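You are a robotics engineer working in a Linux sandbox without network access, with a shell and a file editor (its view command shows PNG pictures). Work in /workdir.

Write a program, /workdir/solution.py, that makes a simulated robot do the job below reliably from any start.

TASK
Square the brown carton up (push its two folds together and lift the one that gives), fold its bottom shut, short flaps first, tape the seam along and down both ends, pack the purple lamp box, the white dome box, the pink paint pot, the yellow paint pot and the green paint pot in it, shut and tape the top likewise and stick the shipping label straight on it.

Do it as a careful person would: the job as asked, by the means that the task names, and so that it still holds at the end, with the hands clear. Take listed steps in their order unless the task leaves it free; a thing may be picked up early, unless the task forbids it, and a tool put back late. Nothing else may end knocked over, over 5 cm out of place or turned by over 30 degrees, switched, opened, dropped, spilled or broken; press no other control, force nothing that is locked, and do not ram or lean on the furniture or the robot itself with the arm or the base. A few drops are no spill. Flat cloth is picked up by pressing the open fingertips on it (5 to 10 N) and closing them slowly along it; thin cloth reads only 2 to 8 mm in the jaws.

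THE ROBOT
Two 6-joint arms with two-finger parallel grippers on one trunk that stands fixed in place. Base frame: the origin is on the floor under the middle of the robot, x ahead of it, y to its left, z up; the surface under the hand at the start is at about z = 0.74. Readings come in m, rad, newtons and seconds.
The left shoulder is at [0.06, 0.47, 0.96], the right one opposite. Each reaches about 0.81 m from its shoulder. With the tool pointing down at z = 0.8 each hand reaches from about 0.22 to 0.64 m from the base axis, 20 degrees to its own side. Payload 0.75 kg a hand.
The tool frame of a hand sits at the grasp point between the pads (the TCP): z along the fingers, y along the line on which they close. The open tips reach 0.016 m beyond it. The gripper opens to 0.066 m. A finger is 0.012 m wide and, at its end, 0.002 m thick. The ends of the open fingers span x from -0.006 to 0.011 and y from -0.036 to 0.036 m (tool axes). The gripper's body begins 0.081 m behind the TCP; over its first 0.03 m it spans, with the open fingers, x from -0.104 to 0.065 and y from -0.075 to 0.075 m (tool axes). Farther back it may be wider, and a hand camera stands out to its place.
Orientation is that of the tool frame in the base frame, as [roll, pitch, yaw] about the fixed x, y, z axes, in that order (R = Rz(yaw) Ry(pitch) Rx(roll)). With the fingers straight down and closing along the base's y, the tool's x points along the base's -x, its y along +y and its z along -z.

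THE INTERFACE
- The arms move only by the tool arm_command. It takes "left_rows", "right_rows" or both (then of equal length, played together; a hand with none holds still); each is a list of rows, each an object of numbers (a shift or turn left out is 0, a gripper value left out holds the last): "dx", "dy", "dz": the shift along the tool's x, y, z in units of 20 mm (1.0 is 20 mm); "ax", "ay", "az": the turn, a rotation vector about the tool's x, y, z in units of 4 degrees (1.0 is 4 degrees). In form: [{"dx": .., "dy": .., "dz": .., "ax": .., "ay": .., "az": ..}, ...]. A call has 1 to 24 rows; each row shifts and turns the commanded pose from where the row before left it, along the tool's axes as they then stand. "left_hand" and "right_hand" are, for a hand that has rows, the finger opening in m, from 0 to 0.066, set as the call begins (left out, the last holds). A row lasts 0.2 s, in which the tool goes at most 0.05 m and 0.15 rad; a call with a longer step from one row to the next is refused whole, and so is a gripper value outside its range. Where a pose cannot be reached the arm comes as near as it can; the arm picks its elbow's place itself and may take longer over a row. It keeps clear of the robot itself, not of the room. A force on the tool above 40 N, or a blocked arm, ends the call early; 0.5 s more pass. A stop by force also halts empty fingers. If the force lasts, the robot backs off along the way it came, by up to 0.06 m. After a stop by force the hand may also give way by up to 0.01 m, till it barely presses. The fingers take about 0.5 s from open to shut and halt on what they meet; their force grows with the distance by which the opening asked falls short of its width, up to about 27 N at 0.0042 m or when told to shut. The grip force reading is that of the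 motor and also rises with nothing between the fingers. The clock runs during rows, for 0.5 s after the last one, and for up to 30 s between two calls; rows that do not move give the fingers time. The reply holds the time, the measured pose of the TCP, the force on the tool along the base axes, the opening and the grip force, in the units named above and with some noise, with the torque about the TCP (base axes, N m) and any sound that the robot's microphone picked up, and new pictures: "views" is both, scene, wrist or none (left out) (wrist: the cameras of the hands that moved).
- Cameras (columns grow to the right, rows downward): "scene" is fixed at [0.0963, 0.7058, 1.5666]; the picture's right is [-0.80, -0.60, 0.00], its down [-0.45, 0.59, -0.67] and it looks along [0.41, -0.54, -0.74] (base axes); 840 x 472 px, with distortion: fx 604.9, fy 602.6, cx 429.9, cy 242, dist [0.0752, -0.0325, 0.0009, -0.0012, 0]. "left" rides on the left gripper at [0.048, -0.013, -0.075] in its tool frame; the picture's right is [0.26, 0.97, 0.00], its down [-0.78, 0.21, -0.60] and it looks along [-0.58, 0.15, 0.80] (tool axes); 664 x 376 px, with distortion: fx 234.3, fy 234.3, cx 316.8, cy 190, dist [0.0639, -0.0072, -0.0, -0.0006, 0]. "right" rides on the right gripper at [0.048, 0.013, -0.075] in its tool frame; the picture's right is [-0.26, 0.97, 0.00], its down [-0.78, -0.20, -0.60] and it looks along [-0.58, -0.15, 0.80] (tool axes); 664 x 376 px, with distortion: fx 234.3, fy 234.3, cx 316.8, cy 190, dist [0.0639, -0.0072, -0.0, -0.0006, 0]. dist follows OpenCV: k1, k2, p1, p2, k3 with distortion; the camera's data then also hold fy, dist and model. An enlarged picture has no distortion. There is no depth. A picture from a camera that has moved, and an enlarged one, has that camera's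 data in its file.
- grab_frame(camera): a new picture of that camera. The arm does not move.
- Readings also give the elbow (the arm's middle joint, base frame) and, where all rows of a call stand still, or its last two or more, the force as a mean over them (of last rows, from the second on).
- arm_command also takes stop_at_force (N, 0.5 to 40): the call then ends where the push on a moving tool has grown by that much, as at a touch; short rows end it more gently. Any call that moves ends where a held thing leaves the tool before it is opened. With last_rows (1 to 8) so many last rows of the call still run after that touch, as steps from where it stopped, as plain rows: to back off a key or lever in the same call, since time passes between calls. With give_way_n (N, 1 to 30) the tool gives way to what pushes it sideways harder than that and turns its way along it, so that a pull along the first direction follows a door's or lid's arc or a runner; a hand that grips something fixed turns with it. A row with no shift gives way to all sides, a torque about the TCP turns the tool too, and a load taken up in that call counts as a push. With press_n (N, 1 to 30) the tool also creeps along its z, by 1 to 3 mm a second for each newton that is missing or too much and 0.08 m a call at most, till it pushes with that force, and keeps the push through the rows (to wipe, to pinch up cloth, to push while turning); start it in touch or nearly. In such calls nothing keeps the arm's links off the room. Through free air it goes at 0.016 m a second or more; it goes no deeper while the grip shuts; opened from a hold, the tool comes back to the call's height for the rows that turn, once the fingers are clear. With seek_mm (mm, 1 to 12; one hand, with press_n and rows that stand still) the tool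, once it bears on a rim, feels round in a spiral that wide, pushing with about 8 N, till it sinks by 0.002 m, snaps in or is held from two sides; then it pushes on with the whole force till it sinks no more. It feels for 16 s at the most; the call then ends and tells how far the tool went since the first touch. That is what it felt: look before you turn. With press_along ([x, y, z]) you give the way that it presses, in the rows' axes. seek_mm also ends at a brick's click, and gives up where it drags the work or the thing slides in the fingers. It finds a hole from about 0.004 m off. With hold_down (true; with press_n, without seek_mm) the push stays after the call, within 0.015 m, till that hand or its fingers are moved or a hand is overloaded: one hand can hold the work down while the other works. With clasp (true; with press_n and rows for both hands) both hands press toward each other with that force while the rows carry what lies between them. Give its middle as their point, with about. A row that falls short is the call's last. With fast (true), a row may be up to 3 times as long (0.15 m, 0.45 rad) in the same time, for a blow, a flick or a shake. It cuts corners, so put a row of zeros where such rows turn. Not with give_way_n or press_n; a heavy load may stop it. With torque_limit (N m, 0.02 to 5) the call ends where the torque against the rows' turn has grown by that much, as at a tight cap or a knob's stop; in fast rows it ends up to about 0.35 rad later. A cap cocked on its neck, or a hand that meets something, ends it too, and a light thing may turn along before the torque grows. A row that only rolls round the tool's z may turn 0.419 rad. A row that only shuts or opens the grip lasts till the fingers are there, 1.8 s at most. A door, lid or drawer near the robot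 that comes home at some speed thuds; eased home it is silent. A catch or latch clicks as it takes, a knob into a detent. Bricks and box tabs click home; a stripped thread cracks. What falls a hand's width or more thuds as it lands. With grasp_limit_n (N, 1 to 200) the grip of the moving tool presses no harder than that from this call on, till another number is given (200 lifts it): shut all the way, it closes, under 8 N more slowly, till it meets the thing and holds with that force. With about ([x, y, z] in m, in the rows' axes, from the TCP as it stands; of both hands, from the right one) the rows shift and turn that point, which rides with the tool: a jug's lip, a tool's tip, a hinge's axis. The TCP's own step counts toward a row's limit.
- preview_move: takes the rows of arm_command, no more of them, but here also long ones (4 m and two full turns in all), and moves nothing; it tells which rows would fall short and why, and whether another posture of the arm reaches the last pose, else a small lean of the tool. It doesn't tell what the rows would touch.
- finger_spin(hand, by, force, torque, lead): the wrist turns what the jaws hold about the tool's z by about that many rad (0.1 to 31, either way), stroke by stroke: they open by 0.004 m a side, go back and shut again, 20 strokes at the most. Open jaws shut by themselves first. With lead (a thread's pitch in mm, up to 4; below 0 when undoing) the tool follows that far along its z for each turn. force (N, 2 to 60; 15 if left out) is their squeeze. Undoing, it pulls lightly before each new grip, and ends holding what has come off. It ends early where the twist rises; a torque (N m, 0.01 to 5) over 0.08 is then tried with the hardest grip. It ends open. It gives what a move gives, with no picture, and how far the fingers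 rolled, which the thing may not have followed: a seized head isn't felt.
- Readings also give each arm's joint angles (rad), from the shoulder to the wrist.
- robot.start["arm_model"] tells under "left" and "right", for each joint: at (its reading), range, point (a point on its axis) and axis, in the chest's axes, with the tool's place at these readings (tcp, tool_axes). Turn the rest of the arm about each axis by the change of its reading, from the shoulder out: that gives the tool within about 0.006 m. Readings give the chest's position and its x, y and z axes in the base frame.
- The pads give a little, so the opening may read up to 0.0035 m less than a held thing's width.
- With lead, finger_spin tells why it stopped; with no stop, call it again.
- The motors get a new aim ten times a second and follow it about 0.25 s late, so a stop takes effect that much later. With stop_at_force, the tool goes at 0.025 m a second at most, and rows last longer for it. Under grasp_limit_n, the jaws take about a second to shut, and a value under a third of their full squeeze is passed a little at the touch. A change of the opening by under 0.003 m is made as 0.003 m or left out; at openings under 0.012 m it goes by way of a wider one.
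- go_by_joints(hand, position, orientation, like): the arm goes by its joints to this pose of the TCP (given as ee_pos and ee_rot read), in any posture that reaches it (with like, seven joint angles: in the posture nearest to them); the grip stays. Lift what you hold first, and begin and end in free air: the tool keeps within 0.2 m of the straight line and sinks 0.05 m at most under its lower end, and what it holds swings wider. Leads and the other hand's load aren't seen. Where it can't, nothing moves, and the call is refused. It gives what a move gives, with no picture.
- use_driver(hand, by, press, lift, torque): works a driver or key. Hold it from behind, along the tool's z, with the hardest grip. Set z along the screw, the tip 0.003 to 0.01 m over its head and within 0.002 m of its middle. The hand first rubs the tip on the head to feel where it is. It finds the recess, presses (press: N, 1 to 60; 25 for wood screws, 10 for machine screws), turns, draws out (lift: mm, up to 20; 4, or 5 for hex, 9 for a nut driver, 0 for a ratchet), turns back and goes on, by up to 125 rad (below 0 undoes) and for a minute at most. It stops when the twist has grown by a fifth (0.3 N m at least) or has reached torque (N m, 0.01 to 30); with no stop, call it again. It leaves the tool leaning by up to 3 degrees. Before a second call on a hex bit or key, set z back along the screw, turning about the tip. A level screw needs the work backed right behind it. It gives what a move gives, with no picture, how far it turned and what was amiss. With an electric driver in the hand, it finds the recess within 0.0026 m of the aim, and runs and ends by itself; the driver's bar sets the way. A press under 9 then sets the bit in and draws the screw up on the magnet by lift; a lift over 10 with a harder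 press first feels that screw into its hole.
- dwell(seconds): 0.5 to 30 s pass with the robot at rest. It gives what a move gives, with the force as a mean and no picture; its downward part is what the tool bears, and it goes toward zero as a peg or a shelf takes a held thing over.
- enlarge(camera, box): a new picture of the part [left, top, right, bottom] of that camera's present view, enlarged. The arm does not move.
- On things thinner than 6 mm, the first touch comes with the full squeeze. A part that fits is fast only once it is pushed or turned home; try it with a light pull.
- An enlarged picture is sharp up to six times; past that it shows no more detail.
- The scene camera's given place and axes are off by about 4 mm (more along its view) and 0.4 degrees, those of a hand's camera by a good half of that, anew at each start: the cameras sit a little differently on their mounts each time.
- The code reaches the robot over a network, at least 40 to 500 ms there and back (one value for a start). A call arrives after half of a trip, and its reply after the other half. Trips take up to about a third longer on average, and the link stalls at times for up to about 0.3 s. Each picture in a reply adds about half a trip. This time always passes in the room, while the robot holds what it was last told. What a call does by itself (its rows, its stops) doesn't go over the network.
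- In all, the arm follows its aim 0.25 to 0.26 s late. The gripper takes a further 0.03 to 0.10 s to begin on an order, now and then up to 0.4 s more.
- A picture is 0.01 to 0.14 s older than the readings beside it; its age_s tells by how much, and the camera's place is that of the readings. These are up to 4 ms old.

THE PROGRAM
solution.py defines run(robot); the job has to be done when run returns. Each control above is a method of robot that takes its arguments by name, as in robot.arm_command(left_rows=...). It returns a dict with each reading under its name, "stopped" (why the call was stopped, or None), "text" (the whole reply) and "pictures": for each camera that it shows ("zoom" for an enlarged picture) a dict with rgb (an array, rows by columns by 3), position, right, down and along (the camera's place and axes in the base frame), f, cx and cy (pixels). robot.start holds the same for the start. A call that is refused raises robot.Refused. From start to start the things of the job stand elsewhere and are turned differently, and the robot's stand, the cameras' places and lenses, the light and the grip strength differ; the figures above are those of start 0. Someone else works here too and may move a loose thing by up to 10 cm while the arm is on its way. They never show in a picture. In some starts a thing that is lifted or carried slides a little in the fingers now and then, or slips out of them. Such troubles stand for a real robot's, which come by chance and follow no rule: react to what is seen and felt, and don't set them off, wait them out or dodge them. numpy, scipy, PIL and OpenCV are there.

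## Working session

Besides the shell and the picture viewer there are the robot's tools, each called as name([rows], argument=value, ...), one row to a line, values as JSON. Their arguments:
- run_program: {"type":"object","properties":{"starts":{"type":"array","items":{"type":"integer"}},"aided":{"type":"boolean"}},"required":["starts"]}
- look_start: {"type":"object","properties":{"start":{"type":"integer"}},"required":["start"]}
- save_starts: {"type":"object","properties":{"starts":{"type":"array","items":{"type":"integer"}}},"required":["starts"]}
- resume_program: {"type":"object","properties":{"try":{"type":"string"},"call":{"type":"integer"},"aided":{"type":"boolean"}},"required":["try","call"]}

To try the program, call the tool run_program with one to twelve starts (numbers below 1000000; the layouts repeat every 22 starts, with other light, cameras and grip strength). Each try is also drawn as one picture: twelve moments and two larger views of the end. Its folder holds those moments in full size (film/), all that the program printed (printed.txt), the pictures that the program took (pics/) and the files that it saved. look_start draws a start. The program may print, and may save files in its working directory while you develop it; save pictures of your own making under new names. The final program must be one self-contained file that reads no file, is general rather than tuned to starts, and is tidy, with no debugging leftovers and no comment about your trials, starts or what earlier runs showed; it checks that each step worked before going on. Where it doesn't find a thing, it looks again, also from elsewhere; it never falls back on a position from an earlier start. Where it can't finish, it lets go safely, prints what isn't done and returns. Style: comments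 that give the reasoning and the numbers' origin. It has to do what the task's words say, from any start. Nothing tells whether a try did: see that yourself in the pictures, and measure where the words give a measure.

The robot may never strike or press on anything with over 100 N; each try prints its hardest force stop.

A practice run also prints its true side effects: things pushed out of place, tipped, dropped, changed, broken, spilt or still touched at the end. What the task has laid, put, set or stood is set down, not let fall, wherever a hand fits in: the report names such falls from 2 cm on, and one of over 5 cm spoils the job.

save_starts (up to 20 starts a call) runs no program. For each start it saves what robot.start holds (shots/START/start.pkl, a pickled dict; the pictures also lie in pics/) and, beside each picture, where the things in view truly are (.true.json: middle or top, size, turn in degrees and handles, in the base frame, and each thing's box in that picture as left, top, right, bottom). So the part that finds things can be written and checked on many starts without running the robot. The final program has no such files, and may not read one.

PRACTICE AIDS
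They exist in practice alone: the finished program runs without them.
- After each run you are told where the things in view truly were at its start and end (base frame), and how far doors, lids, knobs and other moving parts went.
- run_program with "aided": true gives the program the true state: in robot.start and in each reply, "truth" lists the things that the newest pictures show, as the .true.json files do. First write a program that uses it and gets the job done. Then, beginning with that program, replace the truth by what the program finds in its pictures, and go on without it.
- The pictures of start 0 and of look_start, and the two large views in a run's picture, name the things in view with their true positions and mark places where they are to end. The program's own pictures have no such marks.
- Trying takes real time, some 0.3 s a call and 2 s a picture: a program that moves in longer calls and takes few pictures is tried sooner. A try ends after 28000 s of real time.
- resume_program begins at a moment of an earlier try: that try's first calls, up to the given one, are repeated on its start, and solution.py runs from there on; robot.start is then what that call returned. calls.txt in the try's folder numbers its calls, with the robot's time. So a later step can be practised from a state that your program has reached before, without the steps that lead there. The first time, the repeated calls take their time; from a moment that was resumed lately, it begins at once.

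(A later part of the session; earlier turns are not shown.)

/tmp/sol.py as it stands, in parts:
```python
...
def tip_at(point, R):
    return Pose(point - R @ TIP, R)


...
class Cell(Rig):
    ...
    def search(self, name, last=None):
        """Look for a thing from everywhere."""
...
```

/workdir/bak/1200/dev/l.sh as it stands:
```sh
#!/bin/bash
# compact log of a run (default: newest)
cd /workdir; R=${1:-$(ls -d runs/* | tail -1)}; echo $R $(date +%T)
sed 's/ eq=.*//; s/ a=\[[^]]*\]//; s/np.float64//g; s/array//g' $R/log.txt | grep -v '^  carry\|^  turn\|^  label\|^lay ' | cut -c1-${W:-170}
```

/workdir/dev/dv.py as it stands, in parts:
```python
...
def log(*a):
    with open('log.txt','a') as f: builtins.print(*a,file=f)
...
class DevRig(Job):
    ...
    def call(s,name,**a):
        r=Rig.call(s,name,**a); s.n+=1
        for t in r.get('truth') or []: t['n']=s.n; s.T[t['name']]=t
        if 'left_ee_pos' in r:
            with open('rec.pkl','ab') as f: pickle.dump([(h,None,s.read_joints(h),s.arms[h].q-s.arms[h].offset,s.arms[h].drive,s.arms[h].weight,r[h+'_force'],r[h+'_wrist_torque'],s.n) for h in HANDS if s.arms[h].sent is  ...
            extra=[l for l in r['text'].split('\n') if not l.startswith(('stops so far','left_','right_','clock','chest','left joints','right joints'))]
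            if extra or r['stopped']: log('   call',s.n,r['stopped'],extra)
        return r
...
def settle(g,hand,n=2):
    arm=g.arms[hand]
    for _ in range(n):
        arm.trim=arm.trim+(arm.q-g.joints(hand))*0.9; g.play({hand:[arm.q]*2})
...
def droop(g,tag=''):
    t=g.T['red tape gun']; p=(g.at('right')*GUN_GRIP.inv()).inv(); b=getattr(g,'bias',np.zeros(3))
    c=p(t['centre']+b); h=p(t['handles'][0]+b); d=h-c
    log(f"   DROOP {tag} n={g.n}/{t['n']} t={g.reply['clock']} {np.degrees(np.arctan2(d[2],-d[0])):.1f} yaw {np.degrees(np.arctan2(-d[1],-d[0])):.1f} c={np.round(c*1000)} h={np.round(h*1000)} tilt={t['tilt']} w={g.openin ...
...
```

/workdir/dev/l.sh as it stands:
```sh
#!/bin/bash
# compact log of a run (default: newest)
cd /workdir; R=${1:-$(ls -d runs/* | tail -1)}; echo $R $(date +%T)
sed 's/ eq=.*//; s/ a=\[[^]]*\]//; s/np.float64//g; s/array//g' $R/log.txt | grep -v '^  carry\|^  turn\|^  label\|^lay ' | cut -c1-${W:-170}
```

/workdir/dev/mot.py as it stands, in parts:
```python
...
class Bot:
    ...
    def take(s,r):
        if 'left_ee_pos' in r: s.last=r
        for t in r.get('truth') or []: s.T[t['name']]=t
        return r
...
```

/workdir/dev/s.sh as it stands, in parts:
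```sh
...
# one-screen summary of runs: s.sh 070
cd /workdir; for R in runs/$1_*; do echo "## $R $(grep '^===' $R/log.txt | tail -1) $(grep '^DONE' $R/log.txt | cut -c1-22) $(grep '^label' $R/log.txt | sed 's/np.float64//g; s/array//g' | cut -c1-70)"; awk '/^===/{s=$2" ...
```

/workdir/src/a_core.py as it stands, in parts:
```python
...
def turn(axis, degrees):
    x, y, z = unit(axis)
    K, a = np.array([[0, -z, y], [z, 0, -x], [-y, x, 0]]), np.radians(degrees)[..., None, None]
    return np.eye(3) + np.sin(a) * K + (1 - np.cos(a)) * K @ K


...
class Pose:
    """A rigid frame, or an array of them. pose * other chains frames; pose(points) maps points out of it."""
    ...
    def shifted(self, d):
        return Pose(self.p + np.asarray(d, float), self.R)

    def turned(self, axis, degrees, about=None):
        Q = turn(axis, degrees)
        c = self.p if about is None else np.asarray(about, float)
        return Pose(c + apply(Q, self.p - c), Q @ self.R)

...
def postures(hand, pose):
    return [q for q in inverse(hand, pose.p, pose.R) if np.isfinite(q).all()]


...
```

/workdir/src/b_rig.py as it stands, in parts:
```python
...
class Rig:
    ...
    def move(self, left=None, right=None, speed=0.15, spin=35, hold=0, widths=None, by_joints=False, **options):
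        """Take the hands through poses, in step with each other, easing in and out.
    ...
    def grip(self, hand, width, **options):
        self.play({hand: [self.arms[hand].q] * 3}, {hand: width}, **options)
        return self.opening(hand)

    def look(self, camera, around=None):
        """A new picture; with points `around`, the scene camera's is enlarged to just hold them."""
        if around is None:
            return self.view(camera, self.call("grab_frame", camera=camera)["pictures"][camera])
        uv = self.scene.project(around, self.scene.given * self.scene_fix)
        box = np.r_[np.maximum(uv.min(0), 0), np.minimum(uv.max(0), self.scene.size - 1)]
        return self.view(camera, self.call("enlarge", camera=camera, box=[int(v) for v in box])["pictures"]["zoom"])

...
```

```bash
cd /workdir && ls runs/084_start24/pics | grep png | tr '\n' ' ' | cut -c1-1500; sed -n 160,190p runs/084_start24/calls.txt | cut -c1-160; sed -n 1,60p src/f_see.py
```

```text
000_left.png 000_right.png 000_scene.png 005_scene.png 006_zoom.png 007_zoom.png 008_zoom.png 009_left.png 010_left.png 012_left.png 013_left.png 014_left.png 016_left.png 017_left.png 019_left.png 022_right.png 023_right.png 024_right.png 026_right.png 027_right.png 029_right.png 030_right.png 032_right.png 035_zoom.png 037_zoom.png 038_zoom.png 041_right.png 044_right.png 052_zoom.png 053_zoom.png 054_zoom.png 057_right.png 060_right.png 071_left.png 078_left.png 092_zoom.png 096_zoom.png 099_zoom.png 105_zoom.png 132_zoom.png 133_zoom.png 134_zoom.png 135_zoom.png 140_zoom.png 150_zoom.png 151_zoom.png 152_zoom.png 158_zoom.png 169_zoom.png 170_zoom.png 171_zoom.png 178_zoom.png 188_zoom.png 189_zoom.png 190_zoom.png 193_zoom.png 198_right.png 203_right.png 217_right.png 238_right.png 246_zoom.png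 247_zoom.png 248_zoom.png 250_zoom.png 254_right.png 258_right.png 270_right.png 291_right.png 298_zoom.png 299_zoom.png 300_zoom.png 302_zoom.png 307_right.png 309_right.png 319_right.png 338_right.png 346_zoom.png 347_zoom.png 348_zoom.png 350_zoom.png 354_right.png 356_right.png 368_right.png 388_right.png 395_zoom.png 396_zoom.png 397_zoom.png 399_zoom.png 404_right.png 407_right.png 419_right.png 439_right.png 
160 427.7 s enlarge
161 431.3 s arm_command
162 433.1 s arm_command
163 436.1 s arm_command
164 439.3 s arm_command
165 439.4 s grab_frame
166 442.0 s arm_command
167 443.0 s arm_command
168 444.0 s arm_command
169 445.0 s arm_command
170 445.1 s grab_frame
171 446.3 s arm_command
172 447.3 s arm_command
173 448.3 s arm_command
174 449.3 s arm_command
175 451.1 s arm_command
176 453.9 s arm_command
177 456.3 s arm_command
178 459.3 s arm_command
179 463.1 s arm_command
180 464.4 s go_by_joints
181 468.4 s arm_command
182 471.2 s arm_command
183 471.3 s grab_frame
184 473.3 s arm_command
185 474.2 s arm_command
186 475.2 s arm_command
187 476.2 s arm_command
188 479.2 s arm_command
189 481.4 s arm_command
190 483.7 s arm_command


# ---------------------------------------------------------- finding things
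# A thing is known by the colour and the outline of its top. Sizes (mm) are measured on pictures.

SIZES = {"lamp": (105, 36, 32), "dome": (52, 52, 40), "pink": (46, 46, 40), "yellow": (46, 46, 40),
         "green": (46, 46, 40), "label": (76, 114, 0)}
HEIGHTS = {"gun": 0.029, "label": 0.075, **{name: SIZES[name][2] / 2000 for name in ("lamp", "dome", "pink", "yellow", "green")}}
SYMMETRY = {"lamp": 180, "dome": 90, "pink": 10, "yellow": 10, "green": 10, "label": 180, "gun": 360}
# Hue (degrees), how far it may be off, and the least saturation. The other things are white.
COLOURS = {"pink": (-23, 14, 0.3), "yellow": (48, 9, 0.42), "green": (136, 25, 0.24), "lamp": (270, 22, 0.16), "gun": (2, 9, 0.25)}


def rectangle(x, y, top, drop):
    """An outline as rows of point, outward direction and the depth of the side below it."""
    rows = []
    for out in (X, Y, -X, -Y):
        along = np.cross(Z, out)
        half = vec(np.ptp(x), np.ptp(y), 0) / 2000
        length = abs(along @ half) - 0.004
        for t in np.linspace(-length, length, int(length / 0.004) + 3):
            rows.append(np.r_[vec(np.mean(x), np.mean(y), top) / 1000 + out * half + along * t, out, drop / 1000])
    return np.array(rows)


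def circle(x, y, top, radius, angles=np.arange(0, 360, 15)):
    out = turn(Z, angles) @ X
    return np.c_[(vec(x, y, top) + out * radius) / 1000, out, np.zeros(len(out))]


OUTLINES = {name: rectangle((-a / 2, a / 2), (-b / 2, b / 2), c / 2, c) for name, (a, b, c) in SIZES.items()}
OUTLINES.update({pot: circle(0, 0, 20, 16.5) for pot in ("pink", "yellow", "green")})
OUTLINES["gun"] = np.r_[rectangle((-153, -23.5), (-28.5, -6), 16, 42), circle(35, 9.3, 26, 35.5)]
ANCHORS = {"gun": vec(-0.088, -0.017, 0)}        # the gun's coloured patch is its handle


def likeness(view, name):
    """A picture that steps up by about 1 from the surroundings to a thing's colour."""
    rgb = cv2.GaussianBlur(view.rgb.astype(np.float32) / 255, (0, 0), 0.7)
    if name not in COLOURS:
        return np.log(np.maximum(rgb.min(2), 0.2)) / 0.4
    hue, spread, least = COLOURS[name]
    h, s, v = cv2.split(cv2.cvtColor(rgb, cv2.COLOR_RGB2HSV))
    near = (spread - np.abs((h - hue + 180) % 360 - 180)) / 4
    return 1.5 * np.clip(np.min([near + 0.5, (s - least) / 0.16 + 0.5, (v - 0.18) / 0.1], axis=0), 0, 1)


def patches(view, name, image, height):
    """The middles of the patches in a picture that could be this thing, with its middle at that height."""
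    top, found = height + OUTLINES[name][0, 2], []
    area = 0.003 if name == "gun" else np.prod(np.ptp(OUTLINES[name][:, :2], axis=0))
    for level in [0.7] if name in COLOURS else np.log([0.8, 0.62, 0.48]) / 0.4:
        mask = cv2.morphologyEx((image > level).astype(np.uint8), cv2.MORPH_OPEN, np.ones((2, 2)))
        for contour in cv2.findContours(mask, cv2.RETR_EXTERNAL, cv2.CHAIN_APPROX_SIMPLE)[0]:
            hull = cv2.convexHull(contour)[:, 0]
            if len(hull) > 3 and (view.rays(hull)[:, 2] < -0.1).all():
                (x, y), sides, _ = cv2.minAreaRect(view.at_height(hull, top)[:, :2].astype(np.float32))
                if (0.3 < np.prod(sides) / area < 4 and 0.19 < x < 0.8 and abs(y) < 0.8
                        and all(np.hypot(x - p[0], y - p[1]) > 0.01 for p in found)):
                    found.append(vec(x, y, height))
```

```bash
cd /workdir && python -c "
import cv2,numpy as np
d='runs/084_start24/pics/'
ims=[cv2.imread(d+n) for n in ('198_right.png','203_right.png','217_right.png','238_right.png')]
M=np.vstack([np.hstack(ims[:2]),np.hstack(ims[2:])]); cv2.imwrite('v/m1.png',M); print(M.shape)
"; ls shots | head; ls pics | head -30; python - <<'E'
import json
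import glob
f=sorted(glob.glob('/workdir/shots/*/pics/000_scene.true.json'))[0]
for t in json.load(open(f)):
    if 'gun' in t.get('name',''): print(t)
E
```

```text
(752, 1328, 3)
0
1
10
11
12
13
14
15
16
17Traceback (most recent call last):
  File "<stdin>", line 5, in <module>
AttributeError: 'str' object has no attribute 'get'
```

View /workdir/v/m1.png

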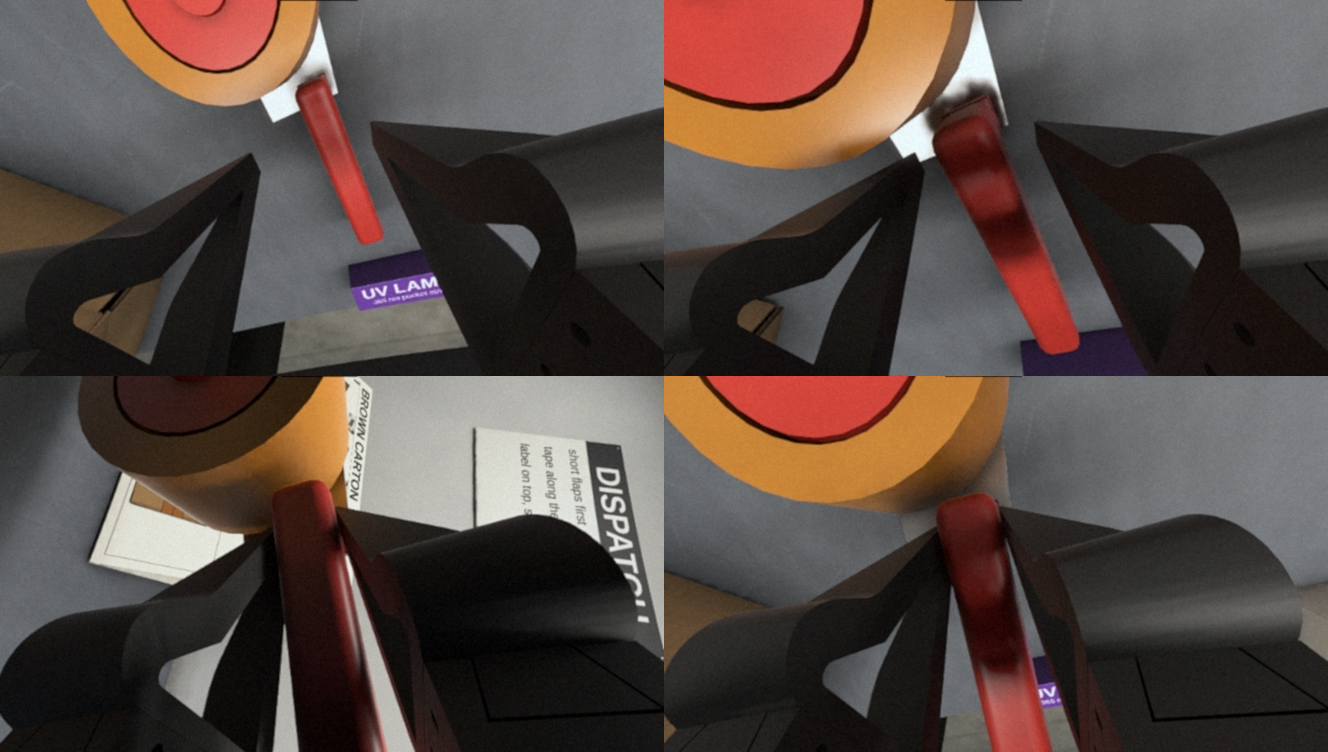

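```bash
cd /workdir && python - <<'E'
import json,glob,cv2,numpy as np
f=sorted(glob.glob('/workdir/shots/*/pics/000_scene.true.json'))[0]
J=json.load(open(f)); print(type(J), list(J)[:10])
T=J if isinstance(J,list) else [v for v in J.values() if isinstance(v,list)][0]
for t in T:
    if isinstance(t,dict) and 'gun' in t.get('name',''): print(t)
d='runs/084_start24/pics/'
ims=[cv2.imread(d+n) for n in ('029_right.png','030_right.png','189_zoom.png','190_zoom.png')]
print([i.shape for i in ims])
h=max(i.shape[0] for i in ims); w=max(i.shape[1] for i in ims)
M=np.zeros((2*h,2*w,3),np.uint8)
for k,i in enumerate(ims): M[k//2*h:k//2*h+i.shape[0],k%2*w:k%2*w+i.shape[1]]=i
cv2.imwrite('v/m1.png',M); print(M.shape)
E
```

```text
<class 'dict'> ['time_s', 'things']
[(376, 664, 3), (376, 664, 3), (475, 840, 3), (475, 840, 3)]
(950, 1680, 3)
```

View /workdir/v/m1.png

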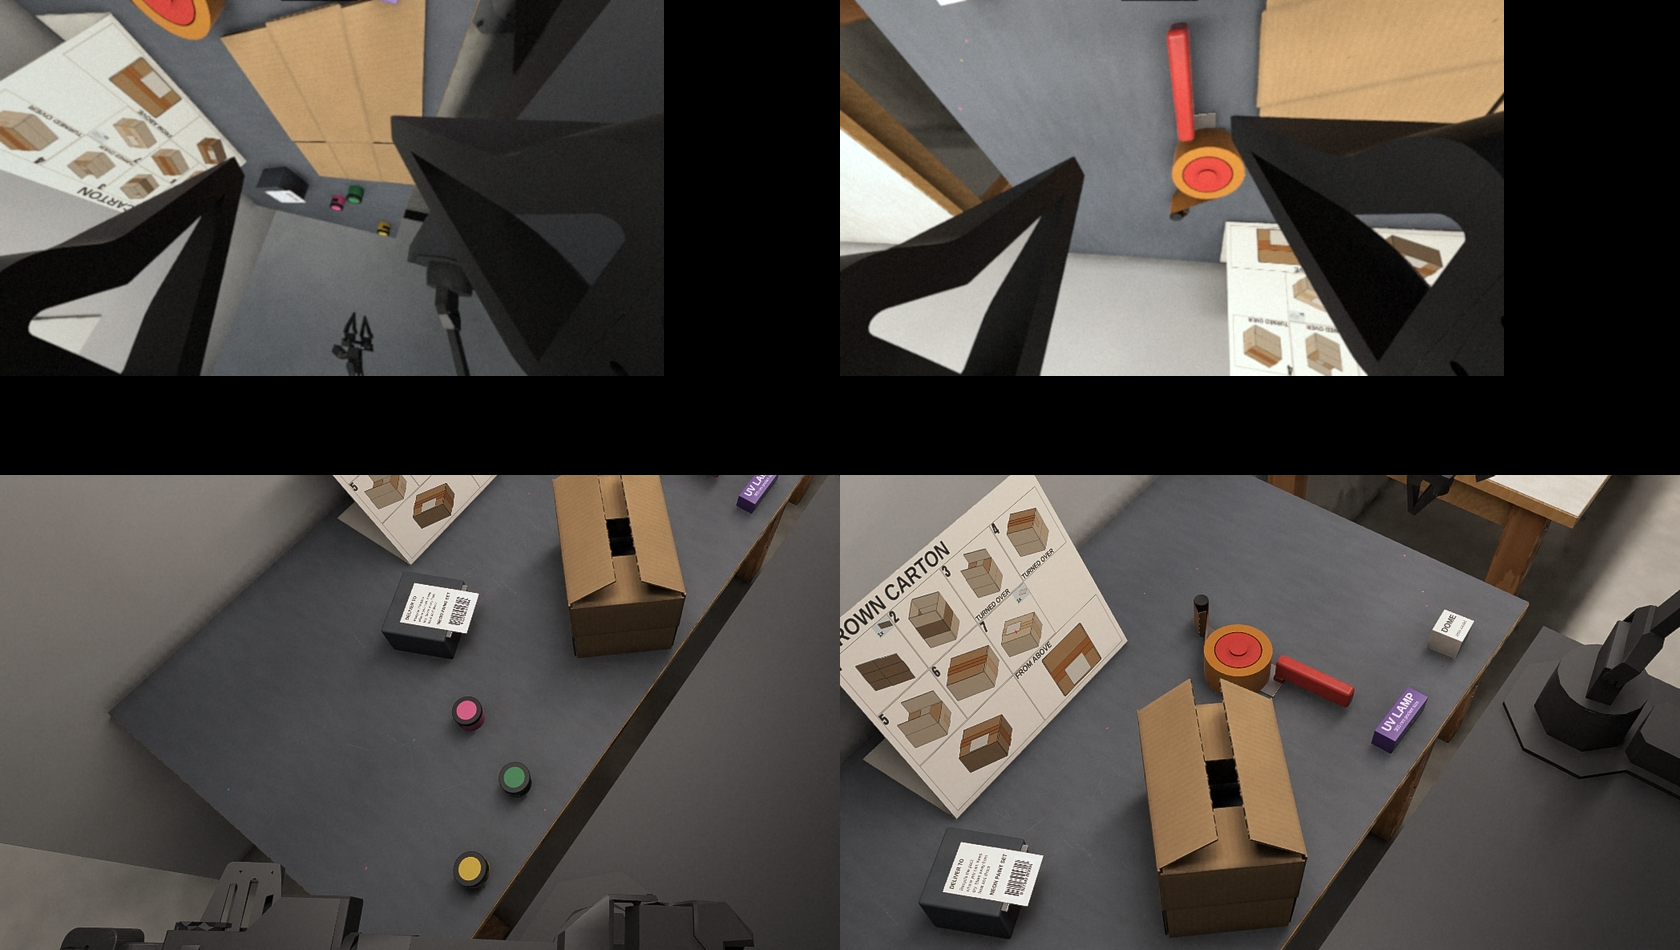

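```bash
cd /workdir && grep SAVED runs/084_start34/log.txt | head -8 && cat > solution.py <<'E'
import sys; sys.path.insert(0,'/workdir/dev')
from dv import *
import dv
@guarded
def run(robot):
    g=DevRig(robot,'/workdir/runs/084_start24/c158.pkl'); g.halt=True
    arm=g.right
    def true_gun():
        g.look('right'); t=g.T['red tape gun']; return Pose(t['centre']+g.bias,turn(Z,t['yaw']))
    home=g.things['gun']
    first=True
    for x,z,lean,flip in [(-29.5,-7,-8,1),(-29.5,-12,-8,1),(-29.5,0,-8,1),(-29.5,7,-8,1),(-26,-7,-8,1),(-23,-7,-8,1),(-33,-7,-8,1),(-27,-7,-25,1),(-27,-7,-40,1),(-29.5,-7,8,1),(-29.5,-7,0,1)]:
        dv.GUN_GRIP=grip=tip_at(vec(x,-17,z)/1000, turn(Y,lean)@DOWN@turn(Z,180))
        if first:
            # turn the gun so that the wrist is off its stop
            pre=home*Pose().turned(Z,-12,GUN_PINCH)*grip
            q=min(postures('right',pre*Pose(-Z*0.08)),key=lambda q:abs(q[3])+abs(q[5]+2.6))
            g.go('right',q,0.05); take=home*Pose().turned(Z,-12,GUN_PINCH)*grip
            off=home.inv()*true_gun(); log('off',off.p)
        else: take=(true_gun()*off.inv())*grip
        back=take.R@grip.R.T@(-0.008*X)
        g.move(right=[take.shifted(back)*Pose(-Z*0.05),take.shifted(back),take],speed=0.08); g.settle('right')
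        g.grip('right',0.0); g.look('right'); log('---',x,z,lean); droop(g,'gripped')
        g.grip('right',0.0); 
        arm.weight=(4.3,grip.inv()((0.015,-0.003,-0.002)))
        g.move(right=take.shifted(Z*0.04),speed=0.04); g.look('right'); droop(g,'lifted')
        g.call('dwell',seconds=8); g.look('right'); droop(g,'8 s')
        arm.weight=(0.0,TIP)
        g.move(right=take,speed=0.04); g.grip('right',0.05)
        g.move(right=take.shifted(back)*Pose(-Z*0.06),speed=0.08); first=False
E
```

```text
SAVED square_0_0 after call 28
SAVED cleared after call 56
SAVED cleared after call 65
SAVED flat after call 65
SAVED stand_up-1_0_0 after call 97
SAVED fold_short_flaps_-1_0 after call 111
SAVED fold_long_flaps_-1_0 after call 129
SAVED tape_-1_0 after call 146
```

resume_program(try="084_start24", call=158, aided=true)

```text
start 24: the program ran to its end; ended at 676 s after 149 calls; force stops 0; side effects: none; picture: runs/085_start24/film.png
truly, at the start (base frame, m): brown carton middle [0.37, 0.013, 0.742], turned -81.0 degrees; purple lamp box middle [0.306, -0.344, 0.756], turned -106.0 degrees; brown carton inside top [0.325, 0.006, 0.828], turned -81.0 degrees; white dome box middle [0.304, -0.583, 0.76], turned -85.0 degrees; pink paint pot middle [0.445, 0.306, 0.76], turned 92.0 degrees; yellow paint pot middle [0.284, 0.485, 0.76], turned -89.0 degrees; green paint pot middle [0.377, 0.206, 0.76], turned -167.0 degrees; shipping label middle [0.587, 0.2, 0.815], turned -65.0 degrees; brown carton back bottom flap middle [0.304, -0.17, 0.752], turned to 0.0 degrees (shut 90.0, open 0.0); brown carton back wall middle [0.397, -0.155, 0.752], turned to 178.0 degrees (shut 90.0, open 0.0); brown carton left top flap middle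 [0.453, 0.062, 0.749], turned to 0.0 degrees (shut 90.0, open 0.0); brown carton front bottom flap middle [0.277, -0.002, 0.742], turned to 0.0 degrees (shut 90.0, open 0.0); brown carton left wall middle [0.364, 0.048, 0.749], turned to 2.0 degrees (shut 90.0, open 0.0); brown carton left bottom flap middle [0.275, 0.033, 0.749], turned to 0.0 degrees (shut 90.0, open 0.0); label feeder middle [0.61, 0.211, 0.777], turned -65.0 degrees; brown carton back top flap middle [0.489, -0.139, 0.752], turned to 0.0 degrees (shut 90.0, open 0.0)
truly, at the end (base frame, m): brown carton middle [0.321, -0.085, 0.876], turned -47.0 degrees; purple lamp box middle [0.286, -0.382, 0.756], turned -90.0 degrees; brown carton inside top [0.385, -0.026, 0.921], turned -47.0 degrees; white dome box middle [0.304, -0.583, 0.76], turned -85.0 degrees; pink paint pot middle [0.445, 0.306, 0.76], turned 92.0 degrees; yellow paint pot middle [0.284, 0.485, 0.76], turned -89.0 degrees; green paint pot middle [0.315, 0.346, 0.76], turned -157.0 degrees; shipping label middle [0.587, 0.2, 0.815], turned -65.0 degrees; red tape gun middle [0.523, -0.352, 0.769], turned -6.0 degrees; brown carton right wall middle [0.47, -0.116, 0.876], turned to 88.3 degrees (shut 90.0, open 0.0); brown carton right top flap middle [0.469, -0.116, 0.787], turned to -0.0 degrees (shut 90.0, open 0.0); brown carton right bottom flap middle [0.441, -0.084, 0.921], turned to 93.0 degrees (shut 90.0, open 0.0); brown carton front top flap middle [0.322, -0.084, 0.783], turned to 1.3 degrees (shut 90.0, open 0.0); brown carton front bottom flap middle [0.347, -0.061, 0.953], turned to 53.4 degrees (shut 90.0, open 0.0); brown carton back bottom flap middle [0.426, 0.006, 0.953], turned to 53.4 degrees (shut 90.0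, open 0.0); brown carton back wall middle [0.451, 0.03, 0.876], turned to 91.7 degrees (shut 90.0, open 0.0)
truly, parts that move: brown carton back bottom flap turns from 90 (shut) to 0 (open) degrees: 0 at the start, -2.4 to 90.4 on the way, 53.4 at the end; brown carton back wall turns from 90 (shut) to 0 (open) degrees: 178 at the start, 45 to 178 on the way, 91.7 at the end; brown carton left top flap turns from 90 (shut) to 0 (open) degrees: 0 at the start, 0 to 0 on the way, -0 at the end; brown carton front bottom flap turns from 90 (shut) to 0 (open) degrees: 0 at the start, 0 to 90.4 on the way, 53.4 at the end; brown carton left wall turns from 90 (shut) to 0 (open) degrees: 2 at the start, 2 to 135 on the way, 88.3 at the end; brown carton left bottom flap turns from 90 (shut) to 0 (open) degrees: 0 at the start, 0 to 153.2 on the way, 93.5 at the end; brown carton back top flap turns from 90 (shut) to 0 (open) degrees: 0 at the start, 0 to 2.3 on the way, 0.9 at the end; brown carton front top flap turns from 90 (shut) to 0 (open) degrees: 0 at the start, -0.3 to 1.3 on the way, 1.3 at the end
```

```bash
cd /workdir && dev/l.sh | sed 's/model=.*//'
```

```text
runs/085_start24 14:55:08
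off [-0.0037 -0.0015  0.    ]
--- -29.5 -7 -8
   DROOP gripped n=166/166 t=430.9 -0.1 yaw 12.0 c=[-5.  0.  1.] h=[-98. -20.   1.] tilt=0 w=0.022 ff=21.1 
   DROOP lifted n=169/169 t=435.0 13.7 yaw 10.6 c=[-5. -2. -7.] h=[-95. -19.  16.] tilt=13 w=0.0218 ff=21.3 
   DROOP 8 s n=171/171 t=443.7 14.8 yaw 10.5 c=[-5. -1. -7.] h=[-96. -18.  17.] tilt=15 w=0.0218 ff=20.2 
--- -29.5 -12 -8
   DROOP gripped n=181/181 t=455.5 0.3 yaw 10.7 c=[-7. -2. -1.] h=[-100.  -19.   -0.] tilt=0 w=0.0218 ff=20.7 
   DROOP lifted n=184/184 t=459.4 12.8 yaw 10.9 c=[-5. -1. -7.] h=[-96. -19.  14.] tilt=13 w=0.0218 ff=20.9 
   DROOP 8 s n=186/186 t=468.1 14.8 yaw 10.8 c=[-5. -2. -9.] h=[-96. -19.  15.] tilt=14 w=0.0218 ff=20.8 
--- -29.5 0 -8
   DROOP gripped n=193/193 t=476.3 0.1 yaw 10.6 c=[-3. -1.  1.] h=[-97. -19.   1.] tilt=0 w=0.0218 ff=20.6 
   DROOP lifted n=196/196 t=480.2 12.9 yaw 10.8 c=[-5. -1. -6.] h=[-96. -19.  15.] tilt=13 w=0.0218 ff=21.4 
   DROOP 8 s n=198/198 t=488.9 15.4 yaw 11.3 c=[-5. -1. -8.] h=[-95. -19.  17.] tilt=14 w=0.0218 ff=21.0 
--- -29.5 7 -8
   DROOP gripped n=206/206 t=497.9 -0.3 yaw 10.5 c=[-3. -1.  1.] h=[-97. -18.   0.] tilt=0 w=0.0218 ff=21.0 
   DROOP lifted n=209/209 t=501.9 12.9 yaw 11.0 c=[-7. -1. -6.] h=[-98. -19.  15.] tilt=13 w=0.0218 ff=20.7 
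   DROOP 8 s n=211/211 t=510.6 14.8 yaw 11.1 c=[-9. -2. -9.] h=[-99. -20.  15.] tilt=14 w=0.0218 ff=21.2 
--- -26 -7 -8
   DROOP gripped n=218/218 t=519.0 -0.0 yaw 10.8 c=[-4. -1.  1.] h=[-98. -19.   0.] tilt=0 w=0.0218 ff=21.2 
   DROOP lifted n=221/221 t=523.2 12.6 yaw 10.7 c=[-4. -1. -6.] h=[-95. -18.  15.] tilt=13 w=0.0218 ff=20.4 
   DROOP 8 s n=223/223 t=531.9 14.5 yaw 11.4 c=[-4. -1. -7.] h=[-95. -19.  16.] tilt=14 w=0.0218 ff=21.0 
--- -23 -7 -8
   DROOP gripped n=230/230 t=540.2 -0.3 yaw 10.3 c=[-3. -1.  0.] h=[-97. -18.  -0.] tilt=0 w=0.0218 ff=21.3 
   DROOP lifted n=233/233 t=544.2 13.1 yaw 11.1 c=[-4. -1. -6.] h=[-94. -19.  15.] tilt=13 w=0.0218 ff=21.0 
   DROOP 8 s n=235/235 t=552.9 15.3 yaw 10.5 c=[-4. -2. -7.] h=[-94. -19.  17.] tilt=15 w=0.0218 ff=21.5 
--- -33 -7 -8
   DROOP gripped n=242/242 t=561.1 -0.2 yaw 9.8 c=[-4. -1.  1.] h=[-98. -17.   0.] tilt=0 w=0.0218 ff=20.8 
   DROOP lifted n=245/245 t=565.0 12.6 yaw 10.9 c=[-5. -2. -8.] h=[-96. -19.  13.] tilt=13 w=0.0218 ff=21.0 
   DROOP 8 s n=247/247 t=573.8 14.1 yaw 11.0 c=[-6. -1. -9.] h=[-96. -19.  14.] tilt=14 w=0.0218 ff=21.1 
--- -27 -7 -25
   DROOP gripped n=257/257 t=585.4 -0.3 yaw 10.2 c=[-5. -2.  2.] h=[-98. -19.   2.] tilt=0 w=0.0218 ff=20.9 
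   DROOP lifted n=260/260 t=589.3 15.4 yaw 10.7 c=[-3. -2. -6.] h=[-93. -19.  19.] tilt=15 w=0.0218 ff=21.3 
   DROOP 8 s n=262/262 t=598.0 16.9 yaw 10.7 c=[-3. -2. -7.] h=[-92. -19.  20.] tilt=16 w=0.0218 ff=20.7 
--- -27 -7 -40
   DROOP gripped n=270/270 t=608.5 -0.1 yaw 10.5 c=[-4. -2. -1.] h=[-98. -19.  -1.] tilt=0 w=0.0218 ff=20.8 
   DROOP lifted n=273/273 t=612.6 12.9 yaw 10.6 c=[-4. -2. -8.] h=[-96. -19.  13.] tilt=13 w=0.0218 ff=20.8 
   DROOP 8 s n=275/275 t=621.3 13.7 yaw 10.4 c=[-5. -2. -9.] h=[-95. -19.  13.] tilt=13 w=0.0218 ff=21.4 
--- -29.5 -7 8
   DROOP gripped n=284/284 t=634.2 -0.2 yaw 10.9 c=[-0. -1.  2.] h=[-93. -19.   1.] tilt=0 w=0.0218 ff=20.9 
   DROOP lifted n=287/287 t=638.1 12.0 yaw 10.1 c=[ 0. -2. -6.] h=[-92. -18.  14.] tilt=12 w=0.0218 ff=20.6 
   DROOP 8 s n=289/289 t=646.8 13.9 yaw 10.8 c=[ 0. -1. -7.] h=[-91. -19.  15.] tilt=13 w=0.0218 ff=21.0 
--- -29.5 -7 0
   DROOP gripped n=299/299 t=658.0 -0.2 yaw 9.6 c=[-3. -2.  2.] h=[-97. -18.   2.] tilt=0 w=0.0218 ff=21.1 
   DROOP lifted n=302/302 t=661.9 15.7 yaw 10.9 c=[-4. -2. -7.] h=[-94. -19.  18.] tilt=15 w=0.0218 ff=20.5 
   DROOP 8 s n=304/304 t=670.6 18.2 yaw 10.8 c=[-5. -1. -9.] h=[-94. -18.  20.] tilt=16 w=0.0218 ff=21.4 
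```

```bash
cd /workdir && f(){ sed 's/ eq=.*//; s/np.float64//g; s/array//g; s/ w=0.02[0-9]*//; s/  */ /g' | grep -v '^ carry\|^ turn\|^ label\|^lay \|^ [lr] p=\|CARTON\|^SAVED\|^route' | cut -c1-190; }; awk '/^=== 15/{f=1} f' runs/084_start22/log.txt | f | sed -n '12,52p'; echo; awk '/^TROUBLE 223/{f=1} f' runs/084_start32/log.txt | f | sed -n '16,42p'
```

```text
 DROOP seen n=476/476 t=1225.1 0.2 yaw 10.8 c=[ 2. -0. 4.] h=[-92. -18. 4.] tilt=90 ff=33.3 model=[ 0. 1. -0.]
droop 0 0.44034274509594773 0.141289135838947
 call 481 None ['heard: rip']
 [ -0.136 -0.022 -157. 5. 0. ] n=481 roller=[-136.6 -2.5 -14.1] pitch=-157 t6=-0.34 F=[-9. -5. -9.] gunc=[-3. 1. -1.] C=[0.47, 0.069, 0.792] -46.0
 call 482 None ['heard: rip']
 [ -0.137 0.008 -145. 5. 0. ] n=482 roller=[-121.8 0.8 19.7] pitch=-146 t6=-0.11 F=[-4. -5. -8.] gunc=[-2. -0. -2.] C=[0.47, 0.069, 0.792] -46.0
 [ -0.109 0.019 -108. 0. 0. ] n=484 roller=[-103.6 -0. 27.5] pitch=-108 t6=-0.13 F=[-2. -7. -7.] gunc=[-1. -1. -1.] C=[0.47, 0.069, 0.792] -46.0
 [ -0.103 0.012 -98. 0. -7. ] n=485 roller=[-104.2 1.6 12.4] pitch=-97 t6=-0.15 F=[-1. -7. -4.] gunc=[-1. -1. -1.] C=[0.47, 0.069, 0.792] -46.0
 call 486 None ['heard: snap, rip']
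 [ -0.03 0.012 -90. 0. -7. ] n=486 roller=[-31.2 2.1 11.6] pitch=-89 t6=-0.24 F=[-3. 5. -0.] gunc=[-0. -2. -2.] C=[0.47, 0.069, 0.792] -46.0
hold 0.7939257261333628 (0.02, -0.064, 0) [-0.1658 0.4974 -0.8515] [0.6046 0.7558 1.1816 0.5923 1.2049 1.1391]
pressed left [ 0.6 1.9 -1.4]
[hold2] n=491 t=1272.8
 call 492 None ['heard: rip']
 call 493 None ['heard: snap']
 [ 0.112 0.012 -64. 0. -7. ] n=493 roller=[113.1 6.8 9.8] pitch=-65 t6=-0.30 F=[-5. 6. -2.] gunc=[ 1. -2. -1.] C=[0.47, 0.069, 0.792] -46.0
 [ 0.144 -0.01 -28. 0. 0. ] n=495 roller=[145.6 8.2 -7.3] pitch=-29 t6=-0.14 F=[-8. 6. -2.] gunc=[ 1. -3. -0.] C=[0.47, 0.069, 0.792] -46.0
 call 496 None ['heard: rip']
 [ 0.136 -0.01 -27. -6. 0. ] n=496 roller=[116.4 3.9 6.1] pitch=-24 t6=-0.30 F=[ 8. -8. -6.] gunc=[ 2. -3. -0.] C=[0.47, 0.069, 0.792] -46.0
 call 497 None ['heard: rip']
 [ 0.13 -0.044 -27. -6. 0. ] n=497 roller=[107.1 0.1 -8.3] pitch=-20 t6=-1.13 F=[1. 0. 4.] gunc=[-1. -6. -1.] C=[0.47, 0.069, 0.792] -46.0
 [ 0.13 -0.044 -36. -3.5 0. ] n=498 roller=[110.4 -0.6 -7.8] pitch=-31 t6=-1.08 F=[ 5. -6. 0.] gunc=[-1. -6. -1.] C=[0.47, 0.069, 0.792] -46.0
 [ 0.13 -0.044 -44. -3.5 0. ] n=499 roller=[110.4 -1.7 -5.8] pitch=-39 t6=-1.05 F=[ 7. -6. 2.] gunc=[-2. -6. -1.] C=[0.47, 0.069, 0.792] -46.0
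 [ 0.131 -0.044 -52. -3.5 0. ] n=500 roller=[110.9 -3.6 -4.1] pitch=-47 t6=-1.01 F=[ 6. -5. 4.] gunc=[-2. -6. -2.] C=[0.47, 0.069, 0.792] -46.0
 [ 0.133 -0.044 -58. -3.5 0. ] n=501 roller=[111.9 -5.1 -2.7] pitch=-53 t6=-0.98 F=[ 5. -3. 4.] gunc=[-2. -7. -2.] C=[0.47, 0.069, 0.792] -46.0
 [ 0.136 -0.044 -64. -3.5 0. ] n=502 roller=[111.4 -7.6 -0.2] pitch=-59 t6=-0.98 F=[ 4. -4. 6.] gunc=[-3. -6. -3.] C=[0.47, 0.069, 0.792] -46.0
 [ 0.13 -0.044 -27. -6. 0. ] n=504 roller=[108.3 1.1 -18.3] pitch=-22 t6=-0.72 F=[-1. -1. 1.] gunc=[-2. -7. -2.] C=[0.47, 0.069, 0.792] -46.0
 [ 0.13 -0.044 -36. -6. 0. ] n=505 roller=[107.5 0.7 -15.3] pitch=-31 t6=-0.73 F=[ 7. -6. -3.] gunc=[-2. -7. -2.] C=[0.47, 0.069, 0.792] -46.0
 call 506 None ['heard: rip']
 [ 0.13 -0.044 -44. -6. 0. ] n=506 roller=[104.5 -0.2 -12.3] pitch=-38 t6=-0.79 F=[ 6. -6. -2.] gunc=[-2. -8. -2.] C=[0.47, 0.069, 0.792] -46.0
 [ 0.131 -0.044 -52. -6. 0. ] n=507 roller=[102.6 -3.1 -9.5] pitch=-46 t6=-0.83 F=[ 5. -6. -0.] gunc=[-3. -8. -2.] C=[0.47, 0.069, 0.792] -46.0
 [ 0.133 -0.044 -58. -6. 0. ] n=508 roller=[102.4 -4. -7.1] pitch=-51 t6=-0.85 F=[ 6. -5. 1.] gunc=[-3. -8. -2.] C=[0.47, 0.069, 0.792] -46.0
 [ 0.136 -0.044 -64. -6. 0. ] n=509 roller=[102.9 -6.2 -3.9] pitch=-57 t6=-0.99 F=[ 4. -5. 4.] gunc=[-2. -7. -2.] C=[0.47, 0.069, 0.792] -46.0
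 call 511 None ['heard: rip']
 [ 0.13 -0.044 -27. -6. 0. ] n=511 roller=[107.5 2.4 -20. ] pitch=-22 t6=-0.68 F=[-8. 6. 2.] gunc=[-3. -8. -2.] C=[0.47, 0.069, 0.792] -46.0
TROUBLE 511 the tape was not cut tape:175 lay_strip:166 cut_strip:135
[trouble] n=511 t=1339.2
 call 517 stopped in row 8 (right hand): the arm was blocked; the commanded pose is now the measured one ['heard: snap', 'stopped in row 8 (right hand): the arm was blocked; the commanded po
Traceback (most recent call last):
 File "/workdir/src/p_job.py", line 52, in attempt
 return step(*arguments)

see gun 1.33 7 0.004 -0.003
 DROOP seen n=263/263 t=644.6 8.0 yaw 11.0 c=[ 6. -2. -5.] h=[-87. -20. 8.] tilt=93 ff=25.4 model=[0. 7. 0.]
droop 0 0.020451118335550113 1.3981008367745853
droop 1.5 0.0654308543799903 0.9181830631549766
droop 3 0.11047796423996707 0.5745564259791562
 call 266 None ['heard: rip']
 [ -0.136 -0.022 -157. 5. 0. ] n=266 roller=[-137.4 0.1 -26.3] pitch=-157 t6=-0.26 F=[-9. -5. -8.] gunc=[2. 3. 4.] C=[0.372, -0.06, 0.876] -49.0
 call 267 None ['heard: rip']
 [ -0.137 0.008 -145. 5. 0. ] n=267 roller=[-130.3 -0.9 13.7] pitch=-146 t6=-0.10 F=[-7. -4. -5.] gunc=[3. 3. 4.] C=[0.372, -0.06, 0.876] -49.0
 [ -0.109 0.019 -108. 0. 0. ] n=269 roller=[-109. -0.4 16.8] pitch=-108 t6=-0.06 F=[-3. -7. -5.] gunc=[1. 6. 3.] C=[0.372, -0.06, 0.876] -49.0
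 call 270 None ['heard: rip']
 [ -0.103 0.012 -98. 0. -7. ] n=270 roller=[-106.1 0.7 12.3] pitch=-97 t6=0.14 F=[-1. -5. 0.] gunc=[-2. 6. 3.] C=[0.372, -0.06, 0.876] -49.0
 call 271 None ['heard: rip, rip']
 call 272 None ['heard: rip']
 [ -0.03 0.012 -90. 0. -7. ] n=272 roller=[-34. -1.3 13. ] pitch=-89 t6=0.25 F=[-1. 5. 3.] gunc=[-2. 6. 2.] C=[0.371, -0.06, 0.876] -49.0
hold 1.3826018962041484 (0.05, -0.064, 0) [-0.3265 0.4897 -0.8084] [0.5521 0.6276 1.1548 0.6431 1.2444 1.5946]
pressed left [0.1 0.4 0.5]
[hold2] n=278 t=692.5
 call 279 None ['heard: rip']
 call 280 None ['heard: snap, rip, rip']
 [ 0.112 0.012 -64. 0. -7. ] n=280 roller=[109.9 -0.3 12.7] pitch=-64 t6=-0.47 F=[-4. 3. 2.] gunc=[-2. 7. -0.] C=[0.372, -0.06, 0.876] -49.0
 [ 0.144 -0.01 -28. 0. 0. ] n=282 roller=[146.3 2.8 -14.1] pitch=-29 t6=-0.25 F=[-10. 8. -4.] gunc=[-5. 6. -2.] C=[0.372, -0.06, 0.876] -49.0
 call 283 None ['heard: rip']
 [ 0.136 -0.01 -27. -6. 0. ] n=283 roller=[130.8 4.3 -29.3] pitch=-24 t6=0.11 F=[ 17. -10. -7.] gunc=[-4. 7. -2.] C=[0.372, -0.06, 0.876] -49.0
 call 284 None ['heard: rip']
 [ 0.131 -0.044 -27. -6. 0. ] n=284 roller=[126.1 5. -61.8] pitch=-25 t6=0.31 F=[11. -5. -4.] gunc=[-3. 8. -2.] C=[0.372, -0.06, 0.876] -49.0
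 call 285 stopped in row 7 (right hand): the arm was blocked; the commanded pose is now the measured one ['stopped in row 7 (right hand): the arm was blocked; the commanded pose is now the m
```

```bash
cd /workdir && python - <<'E'
import glob,re
for r in sorted(glob.glob('runs/07[0-9]_*')+glob.glob('runs/08[0-4]_*')):
    try: L=open(r+'/log.txt').read().split('\n')
    except: continue
    out=[];pend=''
    for l in L:
        if l.startswith('see gun') and out and out[-1]!='\n': out.append('\n')
        m=re.search(r"heard: ([a-z, ]*)",l)
        if m: pend+=m.group(1).replace('rip','r').replace('snap','S').replace(', ','')
        m=re.match(r"\s+\[\s*(\S+)\s+(\S+)\s+(\S+).*roller=\[\s*(\S+)\s+(\S+)\s+(\S+)\s*\]",l)
        if m: out.append(f"{float(m.group(4)):.0f}/{float(m.group(6).rstrip(']')):.0f}{':'+pend if pend else ''}"); pend=''
        if l.startswith('==='): pend=''
    s=' '.join(out).strip()
    if 'r' in s: print(r[5:]); print('\n'.join('   '+x.strip()[:170] for x in s.split('\n') if 'r' in x))
E
```

```text
076_start11
   -135/-23:r -127/12:r -107/16 -104/14:r -34/12:rrr 112/9:rrrrr 145/-13 134/-9:r 133/-43:r 132/-47 131/-47 133/-46:S 170/-39
076_start14
   -132/-22 -132/-20:r -121/16:r -101/19 -102/11:r -32/9:rr 113/8:rrrrr 144/-13 128/-8:r 125/-40:r 121/-44 121/-44 123/-44:S 167/-36
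081_start1
   -133/-26:r -124/14:r -104/16 -102/11:r -33/11:rrrr 112/9:rrrr 147/-14 133/-11:r 131/-43:r 129/-47 128/-48 131/-48:S 168/-36
081_start11
   -135/-24:r -126/13:rr -105/17 -101/13 -32/10:rrr 114/8:rrrrr 145/-14 136/-12:r 133/-44:r 133/-46 133/-47 135/-45:S 170/-38
   -135/-24:r -124/12:rr -107/18 -104/11 -33/10:rr 114/7:rrrrr 145/-10 136/-8:r 133/-41:rr 131/-44 131/-45 133/-44:S 172/-37
081_start3
   -133/-21 -133/-20:r -123/15:r -105/19 -102/14:r -31/13:rr 112/10:rrrrrr 145/-12 136/-9:r 134/-44:r 132/-46 132/-46 134/-46:S 172/-38
081_start4
   -134/-19:r -121/17:rr -102/22 -100/16 -29/14:rrr 116/12:rrrr 147/-10 137/-5:r 135/-40:r 133/-43 133/-44 135/-42:S 175/-34
081_start6
   -133/-25:r -120/15:r -103/18 -102/12:r -32/10:rrr 113/9:rrrrr 147/-15 132/-11:r 132/-45:r 131/-48 131/-48 133/-47:S 169/-40
084_start22
   -136/-22:r -124/14:r -106/20 -105/10:r -32/10:rrr 114/8:rrrrr 146/-13 132/-8:r 129/-42:r 128/-45 127/-45 130/-44:S 169/-39
   -137/-14:r -122/20:r -104/28 -104/12 -31/12:Sr 113/10:rS 146/-7 116/6:r 107/-8:r 110/-8 110/-6 111/-4 112/-3 111/-0 108/-18 108/-15 104/-12:r 103/-10 102/-7 103/-4 108/-2
084_start29
   -136/-18 -136/-17:r -126/17:r -109/25 -111/13:r -33/14:r 117/10:rS 146/-6 133/4:r 138/-2 134/-20:r 131/-39:S 170/-32
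084_start30
   -135/-22:r -123/15:r -104/19 -104/11:r -32/11:rr 113/10:rrrr 146/-12 132/-8:r 130/-42:r 128/-46 128/-45 130/-43:S 169/-36
084_start31
   -131/-24 -130/-22:r -121/14:rr -102/17 -100/12 -32/11:rr 113/9:rrrrr 146/-12 135/-11:r 133/-46:r 132/-47 132/-47 134/-45:S 170/-37
   -136/-23:r -126/12:rr -109/17 -106/12 -34/12:rr 114/8:rrrrr 146/-11 133/0:r 135/-5 136/-42:r 135/-44 137/-43:S 169/-36
084_start32
   -137/-26:r -130/14:r -109/17 -106/12:r -34/13:rrr 110/13:rSrr 146/-14 131/-29:r 126/-62:r
```

```bash
cd /workdir && ls runs/084_start22/film runs/084_start31/film; ls runs/084_start22/pics | tail -22; grep -n "CARTON" runs/084_start22/log.txt | tail -5; tail -3 runs/084_start22/calls.txt
```

```text
runs/084_start22/film:
00_0s.png
01_31s.png
02_96s.png
03_147s.png
04_208s.png
05_312s.png
06_423s.png
07_596s.png
08_828s.png
09_1022s.png
10_1209s.png
11_1357s.png

runs/084_start31/film:
00_0s.png
01_35s.png
02_80s.png
03_153s.png
04_223s.png
05_328s.png
06_493s.png
07_695s.png
08_971s.png
09_1138s.png
10_1332s.png
11_1549s.png
477_zoom.json
477_zoom.png
478_zoom.json
478_zoom.png
479_zoom.json
479_zoom.png
487_zoom.json
487_zoom.png
499_zoom.json
499_zoom.png
500_zoom.json
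500_zoom.png
501_zoom.json
501_zoom.png
504_zoom.json
504_zoom.png
509_right.json
509_right.png
514_right.json
514_right.png
528_right.json
528_right.png
424:   CARTON  n=420: c=[0.47, 0.069, 0.792] yaw=-46.0 tilt=90 Bb=90 Lb=90 Rb=90 Lt=153 Rt=149 Bw=92 Lw=88 Rw=88
435:   CARTON  n=438: c=[0.47, 0.069, 0.792] yaw=-46.0 tilt=90 Bb=90 Fb=90 Bt=90 Ft=88 Lt=96 Rt=94 Bw=92 Lw=88
445:   CARTON  n=455: c=[0.47, 0.069, 0.792] yaw=-46.0 tilt=90 Bb=90 Fb=90 Lb=90 Bt=90 Ft=90 Lt=96 Bw=92 Lw=88
467:   CARTON  n=491: c=[0.47, 0.069, 0.792] yaw=-46.0 tilt=90 Fb=90 Lb=90 Bt=90 Ft=90 Lt=96 Rt=94 Lw=88
495:   CARTON  n=511: c=[0.47, 0.069, 0.792] yaw=-46.0 tilt=90 Fb=90 Lb=90 Bt=90 Ft=90 Lt=96 Rt=94 Lw=88
516 1352.4 s arm_command
517 1356.1 s arm_command
518 1357.0 s go_by_joints
```

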